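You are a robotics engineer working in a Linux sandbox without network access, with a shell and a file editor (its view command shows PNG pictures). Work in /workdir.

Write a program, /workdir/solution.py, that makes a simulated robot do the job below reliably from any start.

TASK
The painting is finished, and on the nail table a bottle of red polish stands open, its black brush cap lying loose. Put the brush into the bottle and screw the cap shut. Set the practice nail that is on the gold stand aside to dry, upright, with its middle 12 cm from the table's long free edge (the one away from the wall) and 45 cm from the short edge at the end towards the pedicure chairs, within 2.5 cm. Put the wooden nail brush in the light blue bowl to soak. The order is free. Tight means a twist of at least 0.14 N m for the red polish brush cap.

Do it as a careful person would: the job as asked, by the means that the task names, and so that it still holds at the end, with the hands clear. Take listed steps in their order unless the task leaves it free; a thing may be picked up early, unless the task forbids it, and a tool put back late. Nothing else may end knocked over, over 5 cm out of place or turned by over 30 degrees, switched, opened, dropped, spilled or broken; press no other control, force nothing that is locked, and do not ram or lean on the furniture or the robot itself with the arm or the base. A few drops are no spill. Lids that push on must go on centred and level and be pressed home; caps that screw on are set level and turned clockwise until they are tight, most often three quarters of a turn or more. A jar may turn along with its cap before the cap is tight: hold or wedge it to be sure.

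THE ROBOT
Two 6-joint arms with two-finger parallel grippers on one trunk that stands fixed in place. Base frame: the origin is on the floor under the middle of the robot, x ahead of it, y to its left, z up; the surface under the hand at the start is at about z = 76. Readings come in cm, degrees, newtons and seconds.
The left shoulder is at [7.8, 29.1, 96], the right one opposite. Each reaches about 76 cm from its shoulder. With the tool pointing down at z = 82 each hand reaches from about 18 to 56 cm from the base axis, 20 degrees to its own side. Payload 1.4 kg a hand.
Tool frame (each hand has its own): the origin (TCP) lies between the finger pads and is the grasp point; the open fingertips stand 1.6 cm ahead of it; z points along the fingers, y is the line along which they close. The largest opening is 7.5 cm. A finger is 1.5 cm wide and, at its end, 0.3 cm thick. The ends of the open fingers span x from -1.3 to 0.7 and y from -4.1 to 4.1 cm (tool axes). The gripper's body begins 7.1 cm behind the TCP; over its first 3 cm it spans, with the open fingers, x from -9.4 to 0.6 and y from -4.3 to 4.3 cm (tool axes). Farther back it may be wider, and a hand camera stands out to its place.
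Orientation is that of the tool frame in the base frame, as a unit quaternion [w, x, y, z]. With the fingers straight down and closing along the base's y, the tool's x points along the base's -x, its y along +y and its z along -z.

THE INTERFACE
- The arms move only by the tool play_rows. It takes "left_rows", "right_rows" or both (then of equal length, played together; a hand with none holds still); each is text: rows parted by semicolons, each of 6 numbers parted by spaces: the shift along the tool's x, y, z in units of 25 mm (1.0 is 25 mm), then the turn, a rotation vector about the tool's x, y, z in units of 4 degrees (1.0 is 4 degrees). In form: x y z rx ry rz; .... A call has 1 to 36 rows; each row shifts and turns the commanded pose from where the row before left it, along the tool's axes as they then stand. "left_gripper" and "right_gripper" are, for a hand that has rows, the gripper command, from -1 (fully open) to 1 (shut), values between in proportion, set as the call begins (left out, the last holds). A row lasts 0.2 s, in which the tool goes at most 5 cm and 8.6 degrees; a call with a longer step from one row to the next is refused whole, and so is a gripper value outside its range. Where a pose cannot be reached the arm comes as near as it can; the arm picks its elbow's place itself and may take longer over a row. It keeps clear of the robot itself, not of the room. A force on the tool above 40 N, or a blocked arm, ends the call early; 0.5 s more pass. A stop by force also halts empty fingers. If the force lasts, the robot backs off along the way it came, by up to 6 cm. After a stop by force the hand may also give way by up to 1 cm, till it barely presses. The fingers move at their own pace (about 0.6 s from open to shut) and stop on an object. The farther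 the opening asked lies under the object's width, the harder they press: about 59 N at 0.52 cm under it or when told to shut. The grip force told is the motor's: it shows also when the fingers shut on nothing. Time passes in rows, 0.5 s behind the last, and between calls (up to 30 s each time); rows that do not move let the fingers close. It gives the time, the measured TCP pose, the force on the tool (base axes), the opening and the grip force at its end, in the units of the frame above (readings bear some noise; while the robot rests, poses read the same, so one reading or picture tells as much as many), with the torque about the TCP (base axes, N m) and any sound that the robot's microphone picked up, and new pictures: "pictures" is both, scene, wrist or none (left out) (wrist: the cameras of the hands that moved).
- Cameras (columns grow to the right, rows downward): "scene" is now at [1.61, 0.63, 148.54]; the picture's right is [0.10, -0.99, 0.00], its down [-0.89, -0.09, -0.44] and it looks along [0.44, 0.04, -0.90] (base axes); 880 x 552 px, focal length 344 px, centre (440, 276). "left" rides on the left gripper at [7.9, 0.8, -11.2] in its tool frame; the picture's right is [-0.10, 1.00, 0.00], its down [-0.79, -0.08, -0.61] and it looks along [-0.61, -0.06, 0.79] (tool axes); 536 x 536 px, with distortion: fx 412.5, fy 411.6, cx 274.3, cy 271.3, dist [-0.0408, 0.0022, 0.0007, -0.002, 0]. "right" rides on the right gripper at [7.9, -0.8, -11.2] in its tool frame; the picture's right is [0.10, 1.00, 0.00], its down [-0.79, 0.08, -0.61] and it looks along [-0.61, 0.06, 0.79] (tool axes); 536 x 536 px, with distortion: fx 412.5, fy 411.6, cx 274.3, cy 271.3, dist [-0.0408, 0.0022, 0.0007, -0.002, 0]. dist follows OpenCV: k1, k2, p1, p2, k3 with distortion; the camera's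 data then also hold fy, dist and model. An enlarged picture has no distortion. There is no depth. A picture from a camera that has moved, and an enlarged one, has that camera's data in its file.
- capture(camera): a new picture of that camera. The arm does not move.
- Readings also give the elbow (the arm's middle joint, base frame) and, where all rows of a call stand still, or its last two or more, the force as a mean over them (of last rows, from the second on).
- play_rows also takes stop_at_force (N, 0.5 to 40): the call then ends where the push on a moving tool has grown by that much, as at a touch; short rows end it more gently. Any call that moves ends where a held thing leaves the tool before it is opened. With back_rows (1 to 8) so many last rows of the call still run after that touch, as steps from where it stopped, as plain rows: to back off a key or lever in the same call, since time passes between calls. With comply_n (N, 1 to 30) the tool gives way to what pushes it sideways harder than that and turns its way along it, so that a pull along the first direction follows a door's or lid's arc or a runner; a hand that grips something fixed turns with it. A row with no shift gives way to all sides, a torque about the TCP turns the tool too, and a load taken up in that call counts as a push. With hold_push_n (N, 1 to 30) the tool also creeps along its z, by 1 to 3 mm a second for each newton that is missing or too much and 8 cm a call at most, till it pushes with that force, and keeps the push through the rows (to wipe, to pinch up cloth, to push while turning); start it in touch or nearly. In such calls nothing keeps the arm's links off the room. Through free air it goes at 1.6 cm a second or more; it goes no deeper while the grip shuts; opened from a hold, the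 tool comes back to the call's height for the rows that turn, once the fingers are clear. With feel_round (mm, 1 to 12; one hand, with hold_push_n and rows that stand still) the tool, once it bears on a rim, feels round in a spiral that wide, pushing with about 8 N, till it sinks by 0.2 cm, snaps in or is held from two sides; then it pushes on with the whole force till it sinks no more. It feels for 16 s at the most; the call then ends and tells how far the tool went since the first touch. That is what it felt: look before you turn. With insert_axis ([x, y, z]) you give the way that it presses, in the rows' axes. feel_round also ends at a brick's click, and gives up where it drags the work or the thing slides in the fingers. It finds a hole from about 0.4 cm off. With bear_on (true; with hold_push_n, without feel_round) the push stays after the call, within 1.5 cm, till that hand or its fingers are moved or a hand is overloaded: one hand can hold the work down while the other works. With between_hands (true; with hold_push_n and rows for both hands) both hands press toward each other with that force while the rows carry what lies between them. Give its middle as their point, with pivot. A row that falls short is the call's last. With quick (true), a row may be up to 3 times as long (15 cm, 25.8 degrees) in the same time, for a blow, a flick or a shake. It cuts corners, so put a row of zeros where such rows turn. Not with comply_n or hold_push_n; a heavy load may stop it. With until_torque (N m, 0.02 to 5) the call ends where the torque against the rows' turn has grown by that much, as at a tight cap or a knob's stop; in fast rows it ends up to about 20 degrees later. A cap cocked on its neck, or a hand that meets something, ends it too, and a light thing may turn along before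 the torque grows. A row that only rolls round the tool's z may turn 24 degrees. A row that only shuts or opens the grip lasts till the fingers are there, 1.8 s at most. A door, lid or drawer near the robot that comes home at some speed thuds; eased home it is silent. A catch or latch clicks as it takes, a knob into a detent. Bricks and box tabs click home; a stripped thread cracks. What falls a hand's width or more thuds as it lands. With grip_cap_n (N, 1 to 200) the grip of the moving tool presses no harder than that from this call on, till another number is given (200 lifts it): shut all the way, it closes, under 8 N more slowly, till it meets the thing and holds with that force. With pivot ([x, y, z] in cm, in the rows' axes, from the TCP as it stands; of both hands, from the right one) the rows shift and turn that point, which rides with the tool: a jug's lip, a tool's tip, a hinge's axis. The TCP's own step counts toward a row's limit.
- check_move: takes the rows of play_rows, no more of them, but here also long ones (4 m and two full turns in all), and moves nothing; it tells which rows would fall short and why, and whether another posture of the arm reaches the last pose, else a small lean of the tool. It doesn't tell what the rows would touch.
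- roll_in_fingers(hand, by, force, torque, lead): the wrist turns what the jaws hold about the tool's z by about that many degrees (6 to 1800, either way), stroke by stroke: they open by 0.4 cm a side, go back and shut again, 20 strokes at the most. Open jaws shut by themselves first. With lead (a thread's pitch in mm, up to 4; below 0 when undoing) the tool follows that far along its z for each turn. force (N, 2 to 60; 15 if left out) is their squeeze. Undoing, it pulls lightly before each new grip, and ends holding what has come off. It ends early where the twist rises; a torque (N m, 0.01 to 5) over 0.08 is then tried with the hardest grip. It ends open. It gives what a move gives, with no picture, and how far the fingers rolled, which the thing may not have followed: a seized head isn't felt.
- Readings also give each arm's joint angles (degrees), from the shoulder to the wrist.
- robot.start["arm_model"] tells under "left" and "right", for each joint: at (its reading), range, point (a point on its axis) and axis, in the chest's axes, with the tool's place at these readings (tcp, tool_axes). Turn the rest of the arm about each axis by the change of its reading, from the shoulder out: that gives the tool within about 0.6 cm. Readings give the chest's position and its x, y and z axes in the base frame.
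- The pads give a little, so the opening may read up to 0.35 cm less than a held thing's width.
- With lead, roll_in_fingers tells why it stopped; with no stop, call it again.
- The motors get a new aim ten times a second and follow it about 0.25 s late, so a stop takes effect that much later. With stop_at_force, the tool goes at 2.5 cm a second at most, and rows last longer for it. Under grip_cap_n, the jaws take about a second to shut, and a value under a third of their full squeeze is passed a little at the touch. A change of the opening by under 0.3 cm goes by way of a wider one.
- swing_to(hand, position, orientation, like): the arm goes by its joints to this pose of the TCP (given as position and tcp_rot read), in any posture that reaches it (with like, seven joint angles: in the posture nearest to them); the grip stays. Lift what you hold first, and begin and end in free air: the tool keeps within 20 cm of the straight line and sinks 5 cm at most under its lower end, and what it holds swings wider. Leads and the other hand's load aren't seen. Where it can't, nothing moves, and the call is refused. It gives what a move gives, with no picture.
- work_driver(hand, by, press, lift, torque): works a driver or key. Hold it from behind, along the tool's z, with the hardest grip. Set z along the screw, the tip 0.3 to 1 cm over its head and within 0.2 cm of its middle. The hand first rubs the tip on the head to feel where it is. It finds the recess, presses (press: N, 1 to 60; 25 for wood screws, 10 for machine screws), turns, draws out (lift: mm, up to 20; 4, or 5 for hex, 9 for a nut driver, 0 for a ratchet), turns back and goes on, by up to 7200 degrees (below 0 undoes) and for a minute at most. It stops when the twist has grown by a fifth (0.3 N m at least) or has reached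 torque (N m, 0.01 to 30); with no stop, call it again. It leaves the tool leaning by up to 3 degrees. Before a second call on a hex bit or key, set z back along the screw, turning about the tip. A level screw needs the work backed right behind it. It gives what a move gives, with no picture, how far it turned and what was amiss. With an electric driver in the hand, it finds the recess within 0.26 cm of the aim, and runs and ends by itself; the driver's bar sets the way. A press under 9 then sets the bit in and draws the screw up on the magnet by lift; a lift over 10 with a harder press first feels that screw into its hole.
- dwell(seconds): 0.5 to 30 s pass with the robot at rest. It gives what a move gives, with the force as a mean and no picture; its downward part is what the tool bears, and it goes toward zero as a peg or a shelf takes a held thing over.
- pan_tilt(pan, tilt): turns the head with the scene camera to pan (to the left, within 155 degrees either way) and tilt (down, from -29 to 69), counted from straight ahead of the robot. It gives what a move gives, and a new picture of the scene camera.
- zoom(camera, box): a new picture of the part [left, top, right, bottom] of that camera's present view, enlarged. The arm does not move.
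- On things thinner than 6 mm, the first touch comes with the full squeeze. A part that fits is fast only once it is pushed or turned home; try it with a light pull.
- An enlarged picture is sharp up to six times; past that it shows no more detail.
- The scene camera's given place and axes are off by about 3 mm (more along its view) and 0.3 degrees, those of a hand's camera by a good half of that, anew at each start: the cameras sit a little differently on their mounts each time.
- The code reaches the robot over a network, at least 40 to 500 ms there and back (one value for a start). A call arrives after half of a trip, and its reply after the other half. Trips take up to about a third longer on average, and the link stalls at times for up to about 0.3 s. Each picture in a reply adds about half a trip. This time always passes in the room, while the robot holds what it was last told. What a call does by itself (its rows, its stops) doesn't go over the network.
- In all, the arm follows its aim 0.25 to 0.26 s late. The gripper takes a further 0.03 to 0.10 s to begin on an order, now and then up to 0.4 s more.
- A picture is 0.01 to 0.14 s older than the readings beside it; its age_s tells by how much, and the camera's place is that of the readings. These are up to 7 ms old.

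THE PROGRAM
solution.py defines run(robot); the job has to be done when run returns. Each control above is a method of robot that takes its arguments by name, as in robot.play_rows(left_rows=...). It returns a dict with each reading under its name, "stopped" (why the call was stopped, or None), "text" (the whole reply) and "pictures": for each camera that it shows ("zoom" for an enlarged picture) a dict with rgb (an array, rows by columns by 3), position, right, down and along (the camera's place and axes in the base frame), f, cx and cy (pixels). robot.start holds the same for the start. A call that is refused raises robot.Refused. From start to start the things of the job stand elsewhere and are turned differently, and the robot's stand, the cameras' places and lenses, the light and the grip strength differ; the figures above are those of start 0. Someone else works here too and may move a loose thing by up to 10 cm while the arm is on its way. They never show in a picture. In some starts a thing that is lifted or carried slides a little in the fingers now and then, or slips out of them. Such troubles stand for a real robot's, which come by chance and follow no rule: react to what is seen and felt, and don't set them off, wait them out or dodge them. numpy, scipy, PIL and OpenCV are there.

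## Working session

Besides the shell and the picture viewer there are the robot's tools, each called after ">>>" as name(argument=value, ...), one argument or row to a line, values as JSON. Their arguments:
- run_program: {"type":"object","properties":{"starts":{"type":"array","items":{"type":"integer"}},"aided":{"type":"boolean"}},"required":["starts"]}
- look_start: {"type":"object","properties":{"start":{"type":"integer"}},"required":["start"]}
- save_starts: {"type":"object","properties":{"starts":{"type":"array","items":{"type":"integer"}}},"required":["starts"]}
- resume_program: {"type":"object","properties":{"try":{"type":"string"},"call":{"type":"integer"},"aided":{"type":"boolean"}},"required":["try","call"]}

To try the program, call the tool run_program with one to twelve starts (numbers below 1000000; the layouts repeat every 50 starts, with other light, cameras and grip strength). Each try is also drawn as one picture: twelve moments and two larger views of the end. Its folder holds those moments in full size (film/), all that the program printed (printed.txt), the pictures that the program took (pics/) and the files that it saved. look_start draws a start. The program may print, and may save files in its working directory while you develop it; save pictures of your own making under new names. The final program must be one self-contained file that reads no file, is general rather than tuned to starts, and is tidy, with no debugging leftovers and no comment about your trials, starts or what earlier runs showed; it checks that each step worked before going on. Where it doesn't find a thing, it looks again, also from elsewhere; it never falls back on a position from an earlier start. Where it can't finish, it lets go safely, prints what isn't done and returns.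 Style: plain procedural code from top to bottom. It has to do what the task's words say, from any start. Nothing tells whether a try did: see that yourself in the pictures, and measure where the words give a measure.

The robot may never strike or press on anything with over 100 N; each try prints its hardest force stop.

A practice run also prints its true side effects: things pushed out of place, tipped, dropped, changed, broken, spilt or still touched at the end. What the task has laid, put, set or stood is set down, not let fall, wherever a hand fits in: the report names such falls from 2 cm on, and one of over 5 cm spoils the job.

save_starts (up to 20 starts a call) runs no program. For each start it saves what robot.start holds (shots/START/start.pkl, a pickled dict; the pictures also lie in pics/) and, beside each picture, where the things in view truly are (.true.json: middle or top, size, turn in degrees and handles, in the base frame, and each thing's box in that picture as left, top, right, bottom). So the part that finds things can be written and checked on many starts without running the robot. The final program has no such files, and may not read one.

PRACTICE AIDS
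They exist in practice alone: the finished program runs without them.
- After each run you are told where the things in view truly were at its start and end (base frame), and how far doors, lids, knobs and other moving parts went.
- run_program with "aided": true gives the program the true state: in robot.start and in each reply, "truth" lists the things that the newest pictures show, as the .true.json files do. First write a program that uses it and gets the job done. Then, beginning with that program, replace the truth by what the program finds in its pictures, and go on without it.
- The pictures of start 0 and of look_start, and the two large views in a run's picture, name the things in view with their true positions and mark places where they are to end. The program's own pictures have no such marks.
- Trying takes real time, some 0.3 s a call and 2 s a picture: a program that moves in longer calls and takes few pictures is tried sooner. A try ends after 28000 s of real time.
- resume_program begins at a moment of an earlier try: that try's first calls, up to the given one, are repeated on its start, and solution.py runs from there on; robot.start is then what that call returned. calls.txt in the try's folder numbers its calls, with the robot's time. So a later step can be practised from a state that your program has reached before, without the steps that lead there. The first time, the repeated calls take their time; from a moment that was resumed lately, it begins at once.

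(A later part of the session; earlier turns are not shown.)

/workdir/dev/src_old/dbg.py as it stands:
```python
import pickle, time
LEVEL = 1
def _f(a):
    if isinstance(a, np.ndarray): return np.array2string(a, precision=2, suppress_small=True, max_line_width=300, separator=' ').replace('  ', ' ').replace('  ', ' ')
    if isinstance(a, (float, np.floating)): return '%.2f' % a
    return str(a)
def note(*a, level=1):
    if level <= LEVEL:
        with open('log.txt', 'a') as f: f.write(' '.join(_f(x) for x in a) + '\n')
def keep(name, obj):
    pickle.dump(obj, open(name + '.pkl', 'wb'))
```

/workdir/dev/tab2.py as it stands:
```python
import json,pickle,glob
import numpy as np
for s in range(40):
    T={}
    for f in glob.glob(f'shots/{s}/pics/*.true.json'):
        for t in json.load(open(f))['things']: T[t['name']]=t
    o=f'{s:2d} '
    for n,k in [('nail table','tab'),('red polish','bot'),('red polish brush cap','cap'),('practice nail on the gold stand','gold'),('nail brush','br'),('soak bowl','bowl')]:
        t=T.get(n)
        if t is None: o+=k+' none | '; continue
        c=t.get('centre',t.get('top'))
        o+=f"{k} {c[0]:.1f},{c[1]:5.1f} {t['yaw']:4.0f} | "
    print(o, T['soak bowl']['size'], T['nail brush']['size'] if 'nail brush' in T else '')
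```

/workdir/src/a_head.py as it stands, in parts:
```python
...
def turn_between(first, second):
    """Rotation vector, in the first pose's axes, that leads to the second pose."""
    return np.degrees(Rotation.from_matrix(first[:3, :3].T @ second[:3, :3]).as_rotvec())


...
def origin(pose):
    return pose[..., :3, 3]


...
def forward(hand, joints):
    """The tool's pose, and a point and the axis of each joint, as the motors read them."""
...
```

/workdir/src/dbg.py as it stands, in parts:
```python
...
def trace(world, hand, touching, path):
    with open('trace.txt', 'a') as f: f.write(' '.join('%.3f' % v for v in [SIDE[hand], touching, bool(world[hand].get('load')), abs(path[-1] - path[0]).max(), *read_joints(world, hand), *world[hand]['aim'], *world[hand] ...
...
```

```bash
cd /workdir; ls runs | tail -12; cat dev/load.py dev/fake.py dev/t_reach.py dev/t_hov.py; python3 dev/tab2.py | head -12
```

```text
022_start28
023_start28
024_start28
025_start28
026_start28
027_start28
028_start28
029_start28
030_start0
030_start1
030_start2
030_start3
import glob
for _f_ in ['src/a_head.py','src/dbg.py']+sorted(glob.glob('src/[b-z]_*.py')): exec(compile(open(_f_).read(),_f_,'exec'))
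np.set_printoptions(linewidth=200,suppress=True,precision=2)
def note(*a,level=1):
    if level<=LEVEL: print(*[_f(x) for x in a])
exec(open('dev/load.py').read())
import json
class R: pass
N2={'red polish':'bottle','red polish brush cap':'cap','practice nail on the gold stand':'stand','nail brush':'brush','soak bowl':'bowl','pink polish':'pink bottle','coral polish':'coral bottle'}
def truths(s):
    T={}
    for f in glob.glob(f'shots/{s}/pics/*.true.json'):
        for t in json.load(open(f))['things']: T[t['name']]=t
    return T
def fake(s):
    r=R(); r.start=pickle.load(open(f'shots/{s}/start.pkl','rb')); w=new_world(r); T=truths(s)
    t=T['nail table']; a=heading(np.array(t['yaw']))[:2]; ax=np.array([a,[a[1],-a[0]]]).T
    w['table']={'corner':np.array(t['top'][:2])-ax@[37.5,72.5],'axes':ax,'size':np.array([75,145.])}
    for n,k in N2.items():
        if n in T: w['things'][k]=np.array([*T[n]['centre'][:2],T[n]['yaw'] if k in('cap','brush') else 0])
    if 'cap' in w['things']: w['things']['cap'][2]+=90
    g=T.get('practice nail on the grey stand')
    if g: w['clutter']=2.8*footprint(rings((2.3,0))+g['centre'])
    w['bare']=(w['clutter']==0)&(table_margin(w,grid_points(MAP_CORNER,MAP_SHAPE,2))>0)
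    return w
exec(open('dev/fake.py').read())
LEVEL=0
w0=pickle.load(open('runs/020_start28/world065.pkl','rb')); print(w0['things']['cap'], fake(28)['things']['cap'])
for s in range(40):
    w=fake(s); b=w['things']['bottle']
    grasps,angles=grasps_of('cap'); g=grasps[(angles[:,0]==180)&(angles[:,1]==CAP_LEAN)][0]
    seats=spun(raised(resting_pose('bottle',*b),CAP_SEAT),TURNS); sp=free_space(w,'cap','bottle')
    c=[pose_costs(w,h,seats@g,4.5,sp).min() for h in SIDE]
    w['things']['capped bottle']=w['things'].pop('bottle'); w['things'].pop('cap',0)
    try: p=plan_strokes(w)
    except RuntimeError: p=None
    print(s,[round(float(distance(b,shoulder(h)))) for h in SIDE],np.array(c),p and (p[0],p[1],p[3]))
exec(open('dev/load.py').read())
import sys
ims=[]
for f in sys.argv[1:]:
    picture,tool,held,seat,truth=pickle.load(open(f,'rb'))
    picture['colours']=picture['colours'].astype(np.float32)
    def pose_of(n): return tool@nudged(np.eye(4),n)@held
    numbers, shares = fit_outline([picture], PARTS["cap"], pose_of, np.zeros(6), [0.5, 0.3, 0.5, 2, 8, 2],(1.0, 0.6, 0.3, 0.2, 0.12, 0.08, 0.06))
    print(f,truth, origin(seat), origin(tool@held), picture['spots'], numbers, shares, np.degrees(pose_of(numbers)[:2,2]),np.degrees((tool@held)[:2,2]))
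    im=picture['rgb'][...,::-1].copy()
    for pts,pose in [(p[1],tool@held) for p in PARTS['cap']]+[(p,raised(seat,-CAP_SEAT)) for p in SOLIDS['bottle']]:
        h=cv2.convexHull(np.round((project(picture,placed(pts,pose)))*16).astype(np.int32))
        cv2.polylines(im,[h],True,(0,255,0),1,cv2.LINE_AA,4)
    ims.append(im[::-1,::-1])
while len(ims)%min(len(ims),4): ims.append(0*ims[0])
n=min(len(ims),4); cv2.imwrite('pics/a.png',np.vstack([np.hstack(ims[i:i+n]) for i in range(0,len(ims),n)]))
 0 tab 65.5, -2.5    0 | bot 37.4,  3.0  -71 | cap 44.6, -2.1    3 | gold 60.5,-12.4    7 | br 57.6, 18.0  130 | bowl 45.2,-13.1 -115 |  [14.0, 13.6, 5.6] [9.5, 3.6, 3.4]
 1 tab 70.5, -7.5    0 | bot 62.4, 10.9 -159 | cap 50.3,-10.1    0 | gold 58.3,-10.1   89 | br 69.9, 18.5  -20 | bowl 51.5,-28.6   16 |  [14.0, 13.6, 5.6] [9.5, 3.6, 3.4]
 2 tab 60.5, -7.5    0 | bot 49.2,  1.9  147 | cap 40.3,-10.1    0 | gold 61.5, -0.4  -43 | br 57.7, 14.5  -51 | bowl 40.8,-26.8  148 |  [14.0, 13.6, 5.6] [9.5, 3.6, 3.4]
 3 tab 70.5,-12.5    0 | bot 64.9,  0.7  -19 | cap 50.3,-15.1    0 | gold 61.5,-23.1   98 | br 68.1, 12.7  -91 | bowl 47.7,-38.1   21 |  [14.0, 13.6, 5.6] [9.5, 3.6, 3.4]
 4 tab 65.5, -7.5    0 | bot 47.0, 18.9  -62 | cap 45.3,-10.1    0 | gold 55.1, -4.6   89 | br 59.3, 26.5  113 | bowl 43.1,-23.0   28 |  [14.0, 13.6, 5.6] [9.5, 3.6, 3.4]
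 5 tab 70.5, -7.5    0 | bot 54.9,  0.3  145 | cap 50.3,-10.1    0 | gold 52.3,-15.5 -108 | br 65.8, 21.5  166 | bowl 39.7,-22.6  -80 |  [14.0, 13.6, 5.6] [9.5, 3.6, 3.4]
 6 tab 65.5, -7.5    0 | bot 56.8,  7.6  -80 | cap 45.3,-10.1    0 | gold 52.8, -2.1  -52 | br 65.8, 21.4   53 | bowl 46.4,-20.4   59 |  [14.0, 13.6, 5.6] [9.5, 3.6, 3.4]
 7 tab 65.5, -7.5    0 | bot 50.7,  9.4  -10 | cap 45.3,-10.1    0 | gold 52.0,-15.4 -176 | br 58.5, 24.3  171 | bowl 42.2,-34.6  -91 |  [14.0, 13.6, 5.6] [9.5, 3.6, 3.4]
 8 tab 70.5, -2.5    0 | bot 52.5, 18.5   43 | cap 50.3, -5.1    0 | gold 59.1, -0.2  -30 | br 67.0, 13.9  -11 | bowl 49.6,-22.9   27 |  [14.0, 13.6, 5.6] [9.5, 3.6, 3.4]
 9 tab 60.5,-12.5    0 | bot 32.6, -6.7 -180 | cap 40.3,-15.1    0 | gold 61.7, -2.5  -70 | br 58.8,  4.3 -166 | bowl 35.3,-24.4 -131 |  [14.0, 13.6, 5.6] [9.5, 3.6, 3.4]
10 tab 60.5, -2.5    0 | bot 38.2,  6.8 -157 | cap 40.3, -5.1    0 | gold 46.5, -6.1   38 | br 64.4,  9.3   14 | bowl 32.0,-15.6  127 |  [14.0, 13.6, 5.6] [9.5, 3.6, 3.4]
11 tab 65.8, 12.7   45 | bot 40.7, 17.9   -7 | cap 53.3, -3.4   45 | gold 56.1,  4.4  132 | br 33.7, 29.5   12 | bowl 60.9,-22.9  -10 |  [14.0, 13.6, 5.6] [9.5, 3.6, 3.4]
```

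```bash
cd /workdir; for s in 0 1 2; do echo == $s; grep -n -B4 "STOP" runs/030_start$s/more.txt | cut -c1-260 | head -22; done; ls runs/030_start1 | head -30; grep -n -i "block" runs/030_start1/calls.txt | head -3 | cut -c1-900
```

```text
== 0
496-   drive left [-1. -1. -0.66 0.86 0.88 1.] [0.1 -0.07 0.33 -0.61 -0. -0.16] [-0.04 -0.04 -0.41 0.36 0.19 0.16] [0.08 0.57 0.12 0.12 0.08 0.14]
497-  move left [37.26 2.59 83.] [-0.01 0.09 0.15]
498-   drive left [-1. 1. 1. -1. 1. -1.] [-0.11 8.77 4.79 -7.13 4.36 -0.15] [0.02 -0.08 -0.21 -0.01 0.19 0.07] [0.05 0.59 0.09 0.06 0.08 0.09]
499-  press [-0.24 0.22 -1.07] [0.6 -0.7] [2.5 -1.2 32.8] 0.05 w 2.00 (37.0, 2.7, 78.5, -71.0, 2) 80.60 rel -167.00
500:STOP left stopped in row 5 (left hand): the arm was blocked; the commanded pose is now the measured one [] [39.7 47.8 71.6 62.4 87.2 13.2]
== 1
1203-   drive left [1. 0.49 1. 0.48 1. 1.] [0.01 0.05 -0.58 0.23 0.03 0.02] [-0.15 -0.05 0.01 -0.25 0.15 0.19] [0.22 0.85 0.24 0.06 0.2 0.12]
1204-  move left [49.54 15.13 82.99] [-0.16 0.03 -0.17]
1205-   drive left [1. 1. 1. 1. 1. -1.] [0. 9.23 6.07 1.46 2.2 -0.25] [-0.14 -0.02 -0.33 -0.11 0.17 0.2] [0.22 0.85 0.09 0.09 0.21 0.12]
1206-  press [-0.4 0.33 -1.28] [1.6 -1.] [4.7 -1.5 31.9] 0.04 w 2.01 (49.1, 15.3, 78.4, -151.0, 0) 80.50 rel 171.00
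1207:STOP left stopped in row 3 (left hand): the arm was blocked; the commanded pose is now the measured one [] [17.7 46.1 73.9 51.2 95.8 42.6]
--
1286-   drive left [0.12 1. -1. 1. 0.67 1.] [0.21 0.14 -0.64 0.53 0.09 0.03] [-0.22 -0.15 0.33 -0.22 -0.2 -0.09] [0.23 0.6 0.32 0.16 0.41 0.27]
1287-  move left [49.68 15.04 82.99] [-0.03 0.21 -0.18]
1288-   drive left [1. 1. -1. 1. 1. 1.] [-0.09 -0.26 0.55 -0.56 -0.12 -0.17] [-0.09 -0.07 -0.06 0.1 -0.15 -0.07] [0.24 0.64 0.51 0.31 0.43 0.28]
1289-  move left [49.68 15.04 82.99] [0.01 0. 0.1]
1290:STOP left stopped in row 8 (left hand): the arm was blocked; the commanded pose is now the measured one [] [17.4 45.8 73.8 51.4 96.1 47.1]
--
1377-   drive left [0.9 -0.03 -1. 0.79 1. 0.91] [-0.01 -0.03 0.29 -0.42 -0.14 -0.01] [-0.04 0.22 -0.54 0.19 -0.13 -0.06] [0.23 0.54 0.29 0.13 0.47 0.32]
1378-  move left [49.69 14.93 82.99] [0.01 0.04 0.1]
1379-   drive left [1. 1. 1. 1. 1. -1.] [-0.12 9.5 6.06 1.39 2.12 -0.07] [-0.04 0.2 -0.37 -0.07 -0.21 -0.06] [0.23 0.54 0.2 0.06 0.43 0.32]
1380-  press [-0.5 0.2 -1.31] [1.4 -1.3] [2.1 -1.4 31.9] 0.03 w 2.02 (49.3, 15.1, 78.4, -144.0, 0) 80.50 rel 163.00
1381:STOP left stopped in row 1 (left hand): the arm was blocked; the commanded pose is now the measured one [] [17.7 46.2 73.1 52. 96.3 47.1]
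--
1464-   drive left [-0.01 -0.26 1. -1. -0.01 1.] [0.06 -0.01 0.32 -0. -0. -0.24] [-0.01 0.35 0.09 -0.17 -0.12 0.02] [0.24 0.29 0.21 0.1 0.53 0.32]
1465-  move left [49.74 14.78 82.99] [0.19 -0.05 0.13]
1466-   drive left [0.52 1. 1. 1. 1. -1.] [-0.05 10.34 4.7 2.73 2.53 0.01] [0.03 0.34 0.28 -0.17 -0.12 -0.13] [0.24 0.29 0.3 0.1 0.53 0.25]
1467-  press [-0.63 0.26 -1.29] [1.3 -0.8] [-1.7 0.3 31.9] 0.08 w 2.03 (49.3, 14.9, 78.4, -143.0, 1) 80.50 rel 162.00
== 2
579-   drive left [0.33 -1. 1. -1. -1. 1.] [-0.07 -0.36 -0.62 0.42 -0.14 -0.08] [-0.1 -0.17 0.45 -0.28 0.17 -0.13] [0.18 0.22 0.66 0.53 0.29 0.26]
580-  move left [48.76 2.31 82.95] [-0.17 0.07 -0.6]
581-   drive left [-0.41 -1. -1. 1. -1. 0.09] [0.03 -0.16 0.28 -0.48 -0.05 -0.09] [-0.14 -0.38 0.08 -0.03 0.08 -0.18] [0.17 0.33 0.48 0.41 0.33 0.24]
582-  move left [48.76 2.31 82.95] [-0.07 0.04 0.02]
583:STOP left stopped in row 8 (left hand): the arm was blocked; the commanded pose is now the measured one [] [35.1 51.9 61.9 52.7 104.7 59.1]
--
680-   drive left [0.09 1. 1. -1. 1. 1.] [0.11 -0.09 0.02 0.09 -0.02 -0.17] [-0.26 -0.04 0.06 0.05 -0.31 -0.11] [0.25 0.67 0.48 0.23 0.55 0.3]
681-  move left [48.75 2.23 82.93] [0.09 0.1 -0.07]
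682-   drive left [1. 0.09 1. -0.06 0.73 -0.77] [0.01 -0.09 0.01 -0.11 -0.03 0.22] [-0.19 -0.09 0.06 0.11 -0.33 -0.21] [0.25 0.64 0.48 0.2 0.54 0.25]
683-  move left [48.75 2.23 82.93] [-0.02 0.05 -0.04]
684:STOP left stopped in row 8 (left hand): the arm was blocked; the commanded pose is now the measured one [] [36.6 50.2 66.2 48.7 109.3 60.]
--
781-   drive left [0.96 -1. 1. -1. -0.08 -0.09] [-0. -0.11 -0.09 -0.18 -0.05 0.09] [-0.16 0.15 -0.03 -0.2 -0.11 -0.13] [0.26 0.64 0.4 0.07 0.39 0.34]
782-  move left [48.8 2.32 82.93] [-0.14 0.09 -0.16]
783-   drive left [0.88 -1. 0.09 -1. -0.62 0.8] [-0.01 -0.11 0.01 0.02 0.15 -0.01] [-0.16 0.08 -0.08 -0.31 -0.14 -0.08] [0.26 0.67 0.37 0.12 0.39 0.34]
784-  move left [48.8 2.32 82.93] [-0.06 -0.04 -0.12]
785:STOP left stopped in row 8 (left hand): the arm was blocked; the commanded pose is now the measured one [] [36.4 50. 66.9 47.3 108.7 60.2]
--
886-   drive left [-0.95 0.56 -0.2 -1. 0.29 1.] [0.17 -0.14 0.48 -0.31 -0.02 0.15] [-0.14 -0.08 -0.46 0.12 -0.19 0.08] [0.24 0.97 0.27 0.08 0.51 0.17]
887-  move left [48.78 2.33 82.95] [0.17 0.11 0.11]
888-   drive left [0.71 -0.89 1. -1. 0.07 1.] [-0.13 0.16 -0.22 0.39 0.08 -0.15] [-0.04 -0.17 -0.17 -0.07 -0.2 0.17] [0.19 0.95 0.24 0.17 0.51 0.21]
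889-  move left [48.78 2.33 82.95] [0.04 -0.16 0.06]
calls.txt
cap117.pkl
cap126.pkl
cap177.pkl
cap185.pkl
cap240.pkl
cap247.pkl
cap301.pkl
cap308.pkl
cap360.pkl
cap368.pkl
film
film.png
hover128.pkl
hover186.pkl
hover248.pkl
hover309.pkl
hover369.pkl
log.txt
low376.pkl
more.txt
pics
printed.txt
solution.py
trace.txt
world060.pkl
world095.pkl
world157.pkl
world218.pkl
world280.pkl
```

```bash
cd /workdir; cat > dev/t_block.py <<'E'
exec(open('dev/load.py').read())
import sys
for d in sorted(glob.glob('runs/02[3-9]*')+glob.glob('runs/030*')):
    try: T=np.loadtxt(d+'/trace.txt')
    except: continue
    out=[]
    for r in T:
        h='left' if r[0]>0 else 'right'
        a,b=forward(h,r[4:10])[0],forward(h,r[10:16])[0]
        out.append([r[0],np.linalg.norm(origin(a)-origin(b)),np.linalg.norm(turn_between(a,b)),abs(r[4:10]-r[10:16]).max(),*r[4:10],*(r[10:16]-r[4:10])])
    out=np.array(out); big=out[out[:,1]>6]
    if len(big):
        print(d,len(big),'dist',np.percentile(big[:,1],[0,50,90,100]),'ang',np.percentile(big[:,2],[0,50,100]),'lag',np.percentile(big[:,3],[0,50,100]))
        print('   ',big[big[:,1].argmax()])
E
python3 dev/t_block.py; sed -n 1,3p runs/030_start1/calls.txt | cut -c1-300
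```

```text
runs/024_start28 20 dist [ 6.46 10.11 14.36 15.76] ang [ 5.69 19.13 31.88] lag [ 5.18  9.09 17.26]
    [ -1.    15.76  31.88  17.26  33.9   13.9  134.4    0.4   69.4  -30.1    0.12   8.05   5.91  17.26   5.93   0.41]
runs/026_start28 20 dist [6.52 7.27 8.07 8.18] ang [ 2.34  6.33 13.69] lag [ 7.18  8.45 11.45]
    [ -1.     8.18  12.93   7.95  32.9   30.7  103.5   47.9   91.3   82.2    0.06   7.48   5.31  -2.54   7.95   0.7 ]
runs/027_start28 112 dist [6.03 6.79 7.63 8.19] ang [ 1.48  5.99 13.8 ] lag [ 6.23  8.46 12.45]
    [ -1.     8.19  12.72   7.71  33.7   31.1  102.8   48.4   91.3   82.4   -0.02   7.52   5.35  -2.69   7.71   0.78]
runs/030_start0 26 dist [ 8.01  8.62  9.6  10.09] ang [ 4.21  8.16 15.8 ] lag [ 8.35  8.89 10.21]
    [  1.    10.09  15.66   8.92  48.3   36.8   93.    50.7   87.9  -84.3    0.22   8.92   5.72  -0.6   -7.03  -0.18]
runs/030_start1 4 dist [11.2  11.71 12.11 12.25] ang [17.46 17.65 19.2 ] lag [ 9.82 10.16 10.97]
    [ 1.   12.25 19.2  10.97 17.8  46.9  74.7  50.7  96.5  47.    0.11 10.97  5.29  2.66  2.94 -0.37]
1 4.6 s play_rows
2 9.5 s play_rows
3 10.7 s pan_tilt
```

```bash
cd /workdir; grep -E "in hand|hover|lower|survey" runs/030_start1/log.txt | cut -c1-220 | head -28; echo;  grep -E "in hand|hover|lower|dab|survey" runs/030_start2/log.txt | cut -c1-200 | head -40; python3 dev/t_hov.py runs/030_start1/hover128.pkl runs/030_start2/hover*.pkl runs/030_start3/hover*.pkl | cut -c1-300; python3 dev/t_reach.py | cut -c1-100
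```

```text
survey | bottle [62.9 10.7] 0.80 | cap [50.6 -10.2] 1.05 | stand [58.8 -10.4] 1.17 | brush [70.4 18.4] 1.25 | bowl [51.7 -28.8] 1.07 | pink bottle [65.2 -0.2] 1.33 | coral bottle [71.3 -7.3] 1.60 missing []
survey | cap [44.8 -0.1] 1.03 missing []
 in hand [-0.11 -0.04 -0.08 0.24 0. -0.42] [0.44 0.92] tilt 95.34 [(44.4, -0.2, 80.0, -59.0, 95)]
 in hand [-0.12 0.11 0.01 0.04 0.02 -0.19] [0.58 0.89] tilt 0.22 [(62.7, 10.5, 85.0, 20.0, 1)]
 hover 0 [(62.6, 10.6, 84.5, 20.0, 1), (62.4, 10.9, 78.4, -159.0, 0)]
  lower [0.26 -0.21 0.77] [(62.9, 10.3, 84.3, 19.0, 1), (62.4, 10.9, 78.4, -159.0, 0)]
survey | cap [54.7 20.1] 1.18 missing []
 in hand [-0.08 0.18 -0.02 -0.59 -0.78 0.88] [0.25 0.91] tilt 94.60 [(54.6, 19.8, 80.5, -34.0, 93)]
 in hand [-0.13 -0.01 -0.06 -0.45 -0.38 0.83] [0.28 0.91] tilt 1.03 [(62.4, 10.6, 85.1, 25.0, 3)]
 hover 0 [(62.3, 10.6, 84.7, 25.0, 2), (62.4, 10.9, 78.4, -159.0, 0)]
  lower [0.25 -0.07 0.71] [(62.6, 10.4, 84.3, 24.0, 3), (62.5, 10.8, 78.5, -159.0, 2)]
survey missing []
 in hand [0.05 0.05 0.02 0.14 0.76 -0.35] [0.61 0.91] tilt 95.95 [(54.4, 20.1, 80.6, -31.0, 95)]
 in hand [-0.1 0.02 -0.08 0.14 -0.33 -0.31] [0.58 0.88] tilt 0.75 [(62.3, 10.6, 85.0, 17.0, 1)]
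 hover 0 [(62.6, 10.6, 84.7, 16.0, 0), (62.4, 10.9, 78.4, -159.0, 0)]
  lower [0.36 -0.08 0.77] [(62.9, 10.5, 84.3, 17.0, 1), (62.6, 10.8, 78.5, -159.0, 4)]
survey missing []
 in hand [0.05 0.02 0.06 0.17 0.41 -0.36] [0.44 0.91] tilt 96.26 [(54.4, 20.0, 80.1, -30.0, 95)]
 in hand [-0.1 0.1 -0.07 -0.02 0.6 -0.08] [0.52 0.88] tilt 0.43 [(62.7, 10.8, 85.1, 18.0, 1)]
 hover 0 [(62.5, 10.7, 84.5, 18.0, 2), (62.4, 10.9, 78.4, -159.0, 0)]
  lower [0.26 -0.09 0.7] [(62.8, 10.6, 84.3, 18.0, 2), (62.4, 10.9, 78.5, -159.0, 1)]
survey missing []
 in hand [0.04 0.03 -0.03 0.06 0.33 -0.18] [0.56 0.91] tilt 96.08 [(54.4, 20.0, 80.5, -29.0, 96)]
 in hand [-0.07 0.04 -0.09 0.13 -0.18 -0.3] [0.48 0.92] tilt 0.35 [(62.5, 10.9, 84.8, 11.0, 0)]
 hover 3 [(62.5, 10.9, 84.6, 11.0, 0), (62.4, 10.9, 78.4, -159.0, 0)]
  lower [-0.09 0.03 -0.1] [(62.3, 10.9, 83.4, 11.0, 0), (62.4, 10.9, 78.4, -159.0, 0)]
survey | capped bottle [63.1 10.8] 1.43 missing ['bottle', 'cap']
survey | capped bottle [49.6 15.2] 1.43 missing []

survey | bottle [49.1 2.3] 1.14 | cap [40.1 -9.5] 1.08 | stand [61.3 0.1] 0.71 | brush [57.7 15.] 1.35 | bowl [40.5 -26.4] 1.43 | pink bottle [54.5 0.5] 1.37 | coral bottle [60.5 -6.6] 1.37 missing []
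survey | cap [39.9 -4.8] 1.18 missing []
 in hand [-0.14 0.05 0.31 -0.31 -2.46 0.52] [0.47 0.91] tilt 93.36 [(39.9, -5.0, 79.6, -135.0, 95)]
 in hand [-0.02 0. 0.03 -0.01 -0.13 0.04] [0.56 0.91] tilt 0.19 [(49.0, 1.9, 84.8, 63.0, 2)]
 hover 2 [(49.0, 1.9, 84.5, 63.0, 2), (49.2, 1.9, 78.4, 147.0, 0)]
  lower [0.06 0.05 0.24] [(49.1, 2.0, 83.6, 63.0, 2), (49.2, 1.9, 78.4, 147.0, 0)]
  dab [0. 0.] [0.03 0.01 0.98] 0.65 [(49.3, 2.1, 81.1, 63.0, 2), (49.2, 1.9, 78.4, 147.0, 0)]
  dab [-0.15 0.] [-0.1 0.06 0.94] 0.64 [(49.2, 2.0, 81.1, 63.0, 2), (49.2, 1.9, 78.5, 147.0, 0)]
  dab [-0.03 -0.15] [-0.06 -0.07 0.83] 0.65 [(49.2, 2.1, 81.2, 63.0, 2), (49.2, 1.9, 78.4, 147.0, 0)]
  dab [0.12 -0.12] [0.27 -0.05 0.86] 0.61 [(49.4, 2.1, 81.1, 63.0, 2), (49.2, 1.9, 78.4, 147.0, 0)]
  dab [0.07 0.18] [0.09 0.11 0.7] 0.62 [(49.3, 2.0, 81.1, 63.0, 2), (49.2, 1.9, 78.4, 147.0, 0)]
  dab [0.1 -0.15] [-0.03 -0.26 0.8] 0.64 [(49.2, 1.9, 81.2, 63.0, 2), (49.2, 1.9, 78.5, 147.0, 1)]
  dab [0.12 -0.15] [0.2 -0.16 1.01] 0.61 [(49.3, 2.0, 81.1, 63.0, 2), (49.2, 1.9, 78.4, 147.0, 0)]
  dab [-0.05 0.22] [0.15 0.39 0.97] 0.62 [(49.5, 2.2, 81.2, 63.0, 1), (49.3, 1.9, 78.5, 147.0, 2)]
  dab [-0.08 0.22] [0.06 0.23 0.68] 0.66 [(49.3, 2.2, 81.1, 63.0, 1), (49.2, 1.9, 78.5, 147.0, 0)]
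  dab [-0.22 -0.08] [-0.33 -0.09 0.78] 0.60 [(48.9, 1.9, 81.1, 63.0, 2), (49.2, 1.9, 78.5, 147.0, 0)]
  dab [-0.12 0.22] [-0.19 0.11 0.94] 0.61 [(49.1, 2.0, 81.2, 62.0, 1), (49.3, 1.9, 78.5, 147.0, 1)]
  dab [0.07 -0.12] [0.04 -0.12 0.65] 0.66 [(49.1, 2.0, 81.2, 63.0, 2), (49.2, 1.9, 78.4, 147.0, 0)]
  dab [-0.17 -0.12] [-0.17 0.05 0.98] 0.64 [(49.0, 2.0, 81.2, 63.0, 2), (49.2, 1.9, 78.4, 147.0, 0)]
  dab [-0.17 -0.15] [-0.28 -0.04 0.89] 0.60 [(49.1, 2.0, 81.1, 63.0, 1), (49.2, 1.9, 78.5, 147.0, 0)]
  dab [-0.1 0.25] [-0.03 0.2 0.72] 0.62 [(49.3, 2.1, 81.1, 63.0, 1), (49.2, 1.9, 78.5, 147.0, 1)]
  dab [0.25 0.12] [0.18 0.1 0.84] 0.59 [(49.4, 2.2, 81.2, 63.0, 1), (49.3, 1.9, 78.5, 147.0, 1)]
  dab [-0.17 -0.2] [-0.15 -0.13 0.68] 0.58 [(49.1, 1.9, 81.1, 63.0, 1), (49.2, 1.9, 78.5, 147.0, 0)]
  dab [-0.17 0.28] [-0.18 0.14 0.82] 0.63 [(49.1, 2.1, 81.1, 63.0, 2), (49.2, 1.9, 78.5, 147.0, 0)]
  dab [0.12 -0.3] [0.09 -0.29 0.89] 0.59 [(49.4, 1.9, 81.1, 63.0, 1), (49.2, 1.9, 78.5, 147.0, 1)]
  dab [-0.2 -0.28] [-0.11 -0.26 0.82] 0.61 [(49.2, 1.8, 81.1, 63.0, 2), (49.3, 1.9, 78.5, 147.0, 1)]
  dab [-0.15 0.32] [-0.19 0.18 0.66] 0.60 [(49.1, 2.1, 81.1, 62.0, 2), (49.2, 1.9, 78.5, 147.0, 0)]
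  dab [0.28 0.2] [0.16 0.12 0.84] 0.61 [(49.4, 2.3, 81.2, 63.0, 2), (49.3, 2.0, 78.5, 147.0, 2)]
  dab [-0.1 0.35] [-0. 0.47 0.74] 0.63 [(49.2, 2.4, 81.2, 63.0, 2), (49.2, 2.0, 78.5, 147.0, 2)]
  dab [0.35 0.12] [0.33 0.15 0.86] 0.57 [(49.4, 2.2, 81.1, 63.0, 2), (49.2, 1.9, 78.4, 147.0, 0)]
  dab [-0.12 0.32] [-0.17 0.27 0.63] 0.61 [(49.1, 2.2, 81.2, 63.0, 2), (49.3, 2.0, 78.5, 147.0, 1)]
  dab [0.12 -0.08] [0.18 0.09 1.07] 0.62 [(49.3, 2.3, 81.1, 63.0, 2), (49.2, 2.0, 78.5, 147.0, 1)]
  dab [-0.28 -0.25] [-0.29 -0.22 0.76] 0.57 [(48.9, 1.8, 81.1, 63.0, 2), (49.2, 1.9, 78.5, 147.0, 0)]
  dab [-0.38 0.12] [-0.25 0.15 0.97] 0.60 [(49.0, 2.1, 81.1, 63.0, 1), (49.2, 1.9, 78.5, 147.0, 0)]
  dab [0.12 -0.08] [0.08 -0.26 0.47] 0.03 [(49.1, 1.9, 80.6, 63.0, 2), (49.1, 1.9, 78.5, 147.0, 2)]
survey | capped bottle [48.9 2.3] 1.43 missing ['bottle', 'cap']
survey missing []
survey missing []
survey missing []
survey missing []
runs/030_start1/hover128.pkl [(62.6, 10.6, 84.8, 20.0, 1), (62.4, 10.9, 78.4, -159.0, 0)] [62.89 10.75 80.35] [62.95 10.63 84.65] 0 [ 0.    0.01  0.02 -0.02  0.73  0.03] [[0.47 0.8 ]] [ 0.21 -0.7 ] [-0.11 -0.05]
runs/030_start2/hover133.pkl [(49.0, 2.1, 84.8, 63.0, 2), (49.2, 1.9, 78.4, 147.0, 0)] [49.09  2.3  80.35] [49.15  2.32 84.73] 2 [-0.   -0.01  0.07  0.    0.26  0.02] [[0.5  0.81]] [ 0.12 -0.12] [-0.12 -0.02]
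runs/030_start3/hover162.pkl [(65.1, 1.0, 84.4, -20.0, 4), (64.9, 0.7, 78.4, -19.0, 0)] [65.1   0.88 80.35] [65.13  1.   84.31] 0 [-0.03 -0.02  0.05  0.09 -0.64 -0.13] [[0.5  0.44]] [0.14 0.32] [ 0.47 -0.25]
[ 40.38 -15.03  88.92] [ 40.3 -15.1  90. ]
0 [41, 46] [1.58 1.58] ('left', 0, 120)
1 [60, 70] [1.58 2.12] None
2 [52, 54] [1.58 1.58] ('left', 20, 120)
3 [66, 66] [2.36 4.17] None
4 [42, 64] [1.58 1.58] ('left', 0, 120)
5 [57, 58] [1.58 1.58] ('left', 30, 60)
6 [56, 63] [1.58 1.58] ('left', 30, 90)
7 [49, 60] [1.58 1.58] ('left', 10, 120)
8 [48, 67] [1.58 1.58] ('left', 10, 120)
9 [45, 35] [1.58 3.14] ('right', 0, 120)
10 [40, 49] [1.58 1.58] ('left', 0, 120)
11 [37, 59] [1.58 1.58] ('left', 0, 120)
12 [56, 51] [1.58 1.58] ('right', 20, 120)
13 [43, 46] [1.58 1.58] ('left', 0, 120)
14 [55, 60] [1.58 1.58] ('left', 30, 90)
15 [36, 46] [1.58 1.58] ('left', 0, 120)
16 [54, 61] [1.58 1.58] ('left', 25, 90)
17 [49, 48] [1.58 1.58] ('right', 10, 120)
18 [36, 55] [1.58 1.58] ('left', 0, 120)
19 [75, 30] [ inf 1.78] ('right', 0, 120)
20 [64, 35] [1.58 1.58] ('right', 0, 120)
21 [43, 47] [1.58 1.58] ('left', 10, 120)
22 [40, 54] [1.58 1.58] ('left', 0, 120)
23 [43, 61] [1.58 1.58] ('left', 0, 120)
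24 [54, 71] [1.58 3.56] ('left', 25, 90)
25 [40, 42] [1.58 1.58] ('left', 0, 120)
26 [44, 56] [1.58 1.58] ('left', 10, 120)
27 [57, 57] [1.58 1.58] ('left', 30, 90)
28 [46, 37] [1.58 1.58] ('right', 0, 120)
29 [47, 60] [1.58 1.58] ('left', 10, 120)
30 [32, 55] [1.62 1.58] ('left', 0, 120)
31 [41, 59] [1.58 1.58] ('left', 0, 120)
32 [44, 64] [1.58 1.58] ('left', 10, 120)
33 [44, 39] [1.58 2.12] ('right', 0, 120)
34 [38, 56] [1.58 1.58] ('left', 0, 120)
35 [44, 59] [1.58 1.58] ('left', 10, 120)
36 [44, 51] [1.58 1.58] ('left', 10, 120)
37 [40, 55] [1.58 1.58] ('left', 0, 120)
38 [52, 60] [1.68 1.8 ] ('left', 25, 120)
39 [56, 64] [1.58 1.89] ('left', 30, 90)
```

View /workdir/pics/a.png

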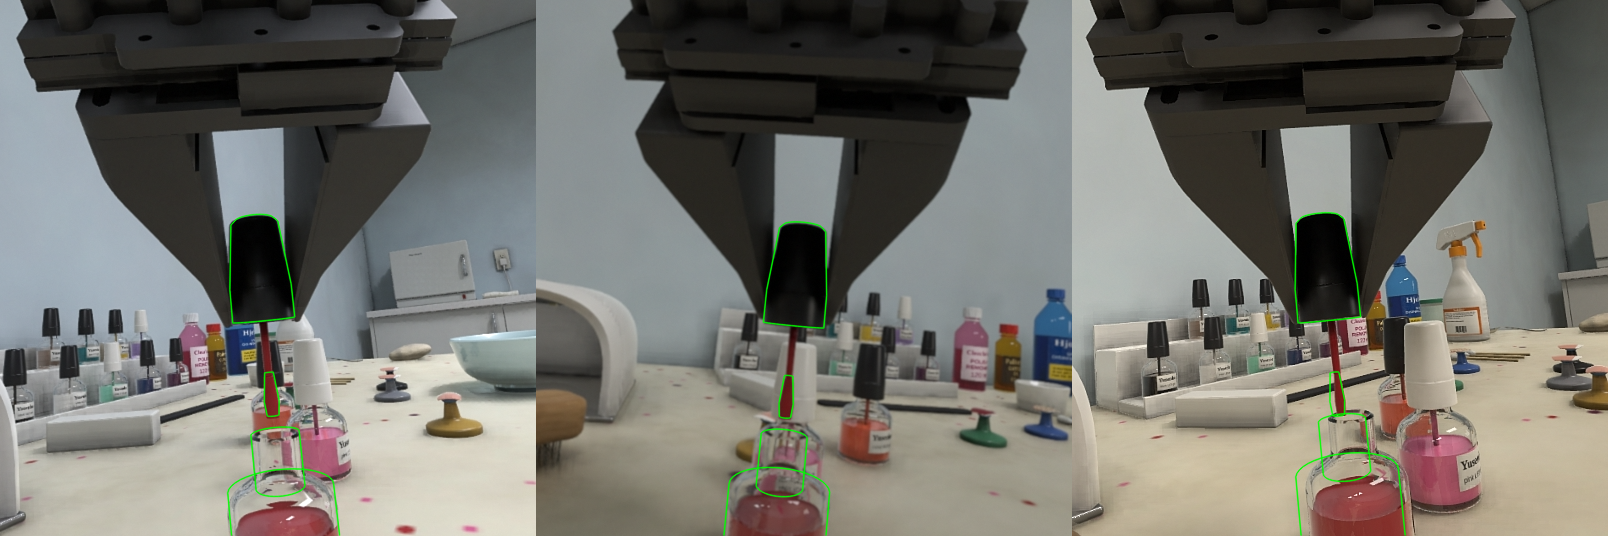

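```bash
cd /workdir; for d in runs/02[0-9]* runs/030_start[013]; do grep -HE " hover|dab|  lower" $d/log.txt | cut -c1-200 | tail -6; done; python3 dev/t_hov.py runs/030_start*/low*.pkl | cut -c1-300
```

```text
runs/020_start28/log.txt: hover 6 [(33.7, -6.3, 84.4, 174.0, 1), (33.9, -6.3, 78.4, 85.0, 0)]
runs/020_start28/log.txt:  lower 2.90 [-0.14 -0. -0.13] [(33.6, -6.3, 83.1, 174.0, 0), (33.9, -6.3, 78.5, 85.0, 0)]
runs/020_start28/log.txt:  lower 0.90 [0.04 0. 0.01] [(33.8, -6.2, 81.3, 174.0, 1), (33.9, -6.3, 78.4, 85.0, 0)]
runs/020_start28/log.txt:  lower -0.30 [0.73 0.67 1.1] [(34.6, -5.5, 81.3, 175.0, 3), (34.3, -5.9, 78.7, 86.0, 13)]
runs/021_start28/log.txt:  lower 2.90 [0.07 0.11 0.04] [(33.9, -6.1, 83.4, 178.0, 2), (33.9, -6.3, 78.4, 85.0, 0)]
runs/021_start28/log.txt:  lower 1.60 [0.09 -0.01 0.05] [(33.8, -6.1, 82.1, 178.0, 2), (33.9, -6.3, 78.4, 85.0, 0)]
runs/021_start28/log.txt:  lower 1.20 [-0.1 0.05 0.13] [(33.7, -6.2, 81.8, 178.0, 2), (33.9, -6.3, 78.4, 85.0, 0)]
runs/024_start28/log.txt:  dab [-0.03 -0.25] [0.05 -0.28 0.94] 0.76 [(33.9, -6.2, 81.2, 175.0, 2), (33.9, -6.2, 78.5, 85.0, 2)]
runs/024_start28/log.txt:  dab [0.25 -0.1] [0.22 -0.03 1.14] 0.75 [(34.2, -6.1, 81.2, 175.0, 2), (33.9, -6.3, 78.4, 85.0, 0)]
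runs/024_start28/log.txt:  dab [-0.12 -0.25] [-0.24 -0.23 0.87] 0.80 [(33.7, -6.3, 81.2, 175.0, 2), (33.9, -6.3, 78.5, 86.0, 2)]
runs/024_start28/log.txt:  dab [0.22 0.18] [0.19 0.1 1.01] 0.77 [(34.0, -6.1, 81.1, 175.0, 2), (33.8, -6.3, 78.5, 86.0, 0)]
runs/024_start28/log.txt:  dab [-0.28 -0.03] [-0.23 -0.04 1.06] 0.79 [(34.0, -6.1, 81.2, 175.0, 2), (34.0, -6.3, 78.5, 86.0, 4)]
runs/024_start28/log.txt:  dab [-0.08 -0.22] [-0.05 -0.21 0.93] 0.19 [(33.7, -6.3, 80.6, 175.0, 2), (33.7, -6.4, 78.5, 86.0, 2)]
runs/026_start28/log.txt:  dab [-0.28 0.2] [-0.19 0.27 0.47] 0.24 [(33.7, -6.0, 80.6, 170.0, 2), (33.8, -6.1, 78.5, 85.0, 2)]
runs/026_start28/log.txt:  dab [0.18 -0.3] [0.3 -0.32 0.45] 0.23 [(34.1, -6.6, 80.6, 170.0, 3), (34.1, -6.7, 78.5, 85.0, 3)]
runs/026_start28/log.txt:  dab [-0.05 -0.35] [-0.13 -0.37 0.49] 0.23 [(33.7, -6.6, 80.6, 170.0, 2), (33.8, -6.7, 78.5, 85.0, 2)]
runs/026_start28/log.txt:  dab [-0.35 -0.05] [-0.53 -0.14 0.29] 0.28 [(33.3, -6.5, 80.6, 170.0, 3), (33.3, -6.6, 78.5, 85.0, 3)]
runs/026_start28/log.txt:  dab [0.25 0.] [0.26 0.11 0.5] 0.23 [(33.9, -6.2, 80.6, 171.0, 2), (34.0, -6.3, 78.5, 86.0, 2)]
runs/026_start28/log.txt:  dab [0.1 -0.33] [0.18 -0.38 0.4] 0.25 [(34.0, -6.6, 80.6, 170.0, 3), (34.1, -6.7, 78.5, 85.0, 3)]
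runs/027_start28/log.txt: hover 5 [(33.7, -6.4, 84.5, 174.0, 6), (33.9, -6.3, 78.4, 85.0, 0)]
runs/027_start28/log.txt:  lower [0.41 0.38 0.69] [(34.2, -6.0, 84.0, 174.0, 5), (34.0, -6.3, 78.5, 85.0, 2)]
runs/027_start28/log.txt: hover 6 [(34.0, -6.3, 84.4, -166.0, 1), (33.9, -6.3, 78.4, 85.0, 0)]
runs/027_start28/log.txt:  lower [0.04 -0.01 -0.03] [(33.9, -6.3, 83.3, -166.0, 1), (33.9, -6.3, 78.4, 85.0, 0)]
runs/027_start28/log.txt:  dab [0. 0.] [-0.06 0.05 0.71] 0.16 [(33.8, -6.3, 80.6, -166.0, 1), (33.8, -6.3, 78.5, 85.0, 1)]
runs/030_start0/log.txt: hover 9 [(37.4, 3.0, 84.8, 123.0, 4), (37.4, 3.0, 78.4, -71.0, 0)]
runs/030_start0/log.txt:  lower [-0.09 -0.04 0.31] [(37.3, 2.8, 83.8, 123.0, 4), (37.4, 3.0, 78.5, -71.0, 1)]
runs/030_start0/log.txt:  dab [0. 0.] [-0.04 -0.01 1.09] 0.14 [(37.3, 3.0, 80.7, 123.0, 4), (37.3, 3.0, 78.4, -71.0, 0)]
runs/030_start1/log.txt:  lower [0.36 -0.08 0.77] [(62.9, 10.5, 84.3, 17.0, 1), (62.6, 10.8, 78.5, -159.0, 4)]
runs/030_start1/log.txt: hover 0 [(62.5, 10.7, 84.5, 18.0, 2), (62.4, 10.9, 78.4, -159.0, 0)]
runs/030_start1/log.txt:  lower [0.26 -0.09 0.7] [(62.8, 10.6, 84.3, 18.0, 2), (62.4, 10.9, 78.5, -159.0, 1)]
runs/030_start1/log.txt: hover 3 [(62.5, 10.9, 84.6, 11.0, 0), (62.4, 10.9, 78.4, -159.0, 0)]
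runs/030_start1/log.txt:  lower [-0.09 0.03 -0.1] [(62.3, 10.9, 83.4, 11.0, 0), (62.4, 10.9, 78.4, -159.0, 0)]
runs/030_start1/log.txt:  dab [0. 0.] [0.04 -0.03 0.79] -0.06 [(62.5, 10.9, 80.5, 11.0, 0), (62.5, 10.9, 78.5, -159.0, 0)]
runs/030_start3/log.txt: hover 0 [(64.9, 0.8, 84.3, -20.0, 3), (64.9, 0.7, 78.4, -19.0, 0)]
runs/030_start3/log.txt:  lower [-0.03 -0.01 0.07] [(65.0, 0.8, 83.5, -20.0, 3), (64.9, 0.7, 78.4, -19.0, 0)]
runs/030_start3/log.txt:  dab [0. 0.] [0.1 0. 1.2] 0.60 [(65.2, 0.7, 81.1, -20.0, 3), (64.9, 0.7, 78.5, -18.0, 0)]
runs/030_start3/log.txt:  dab [-0.08 0.] [0.04 -0.1 0.98] 0.62 [(65.1, 0.7, 81.1, -20.0, 3), (64.9, 0.7, 78.4, -19.0, 0)]
runs/030_start3/log.txt:  dab [-0.1 0.05] [-0.02 0.04 1.03] 0.10 [(64.8, 0.7, 80.6, -21.0, 3), (64.7, 0.8, 78.5, -19.0, 3)]
runs/030_start0/low169.pkl [(37.2, 2.7, 82.3, 123.0, 4), (37.3, 2.9, 78.5, -71.0, 2)] [37.51  2.82 80.35] [37.48  2.61 82.14] 3 [ 0.03  0.02 -0.02  0.05  0.92 -0.09] [[0.58 0.77]] [0.8  0.55] [0.   0.07]
runs/030_start1/low376.pkl [(62.4, 10.9, 82.1, 11.0, 0), (62.4, 10.9, 78.4, -159.0, 0)] [62.91 10.74 80.35] [62.88 10.76 81.89] 0 [ 0.09  0.02 -0.06 -0.    0.04 -0.03] [[0.5  0.78]] [0.06 0.03] [0.03 0.06]
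runs/030_start2/low139.pkl [(49.1, 2.0, 82.3, 63.0, 2), (49.2, 1.9, 78.4, 147.0, 0)] [49.09  2.3  80.35] [49.1   2.41 82.13] 0 [-0.02 -0.    0.02  0.03  1.26 -0.05] [[0.61 0.91]] [ 1.38 -0.14] [0.18 0.22]
runs/030_start3/low172.pkl [(64.9, 0.7, 82.0, -21.0, 3), (64.9, 0.7, 78.4, -19.0, 0)] [65.1   0.88 80.35] [65.04  0.84 81.89] 0 [ 0.09  0.04 -0.1  -0.03  0.63 -0.02] [[0.55 0.48]] [ 0.72 -0.46] [ 0.29 -0.02]grep: runs/028_start28/log.txt: No such file or directory
```

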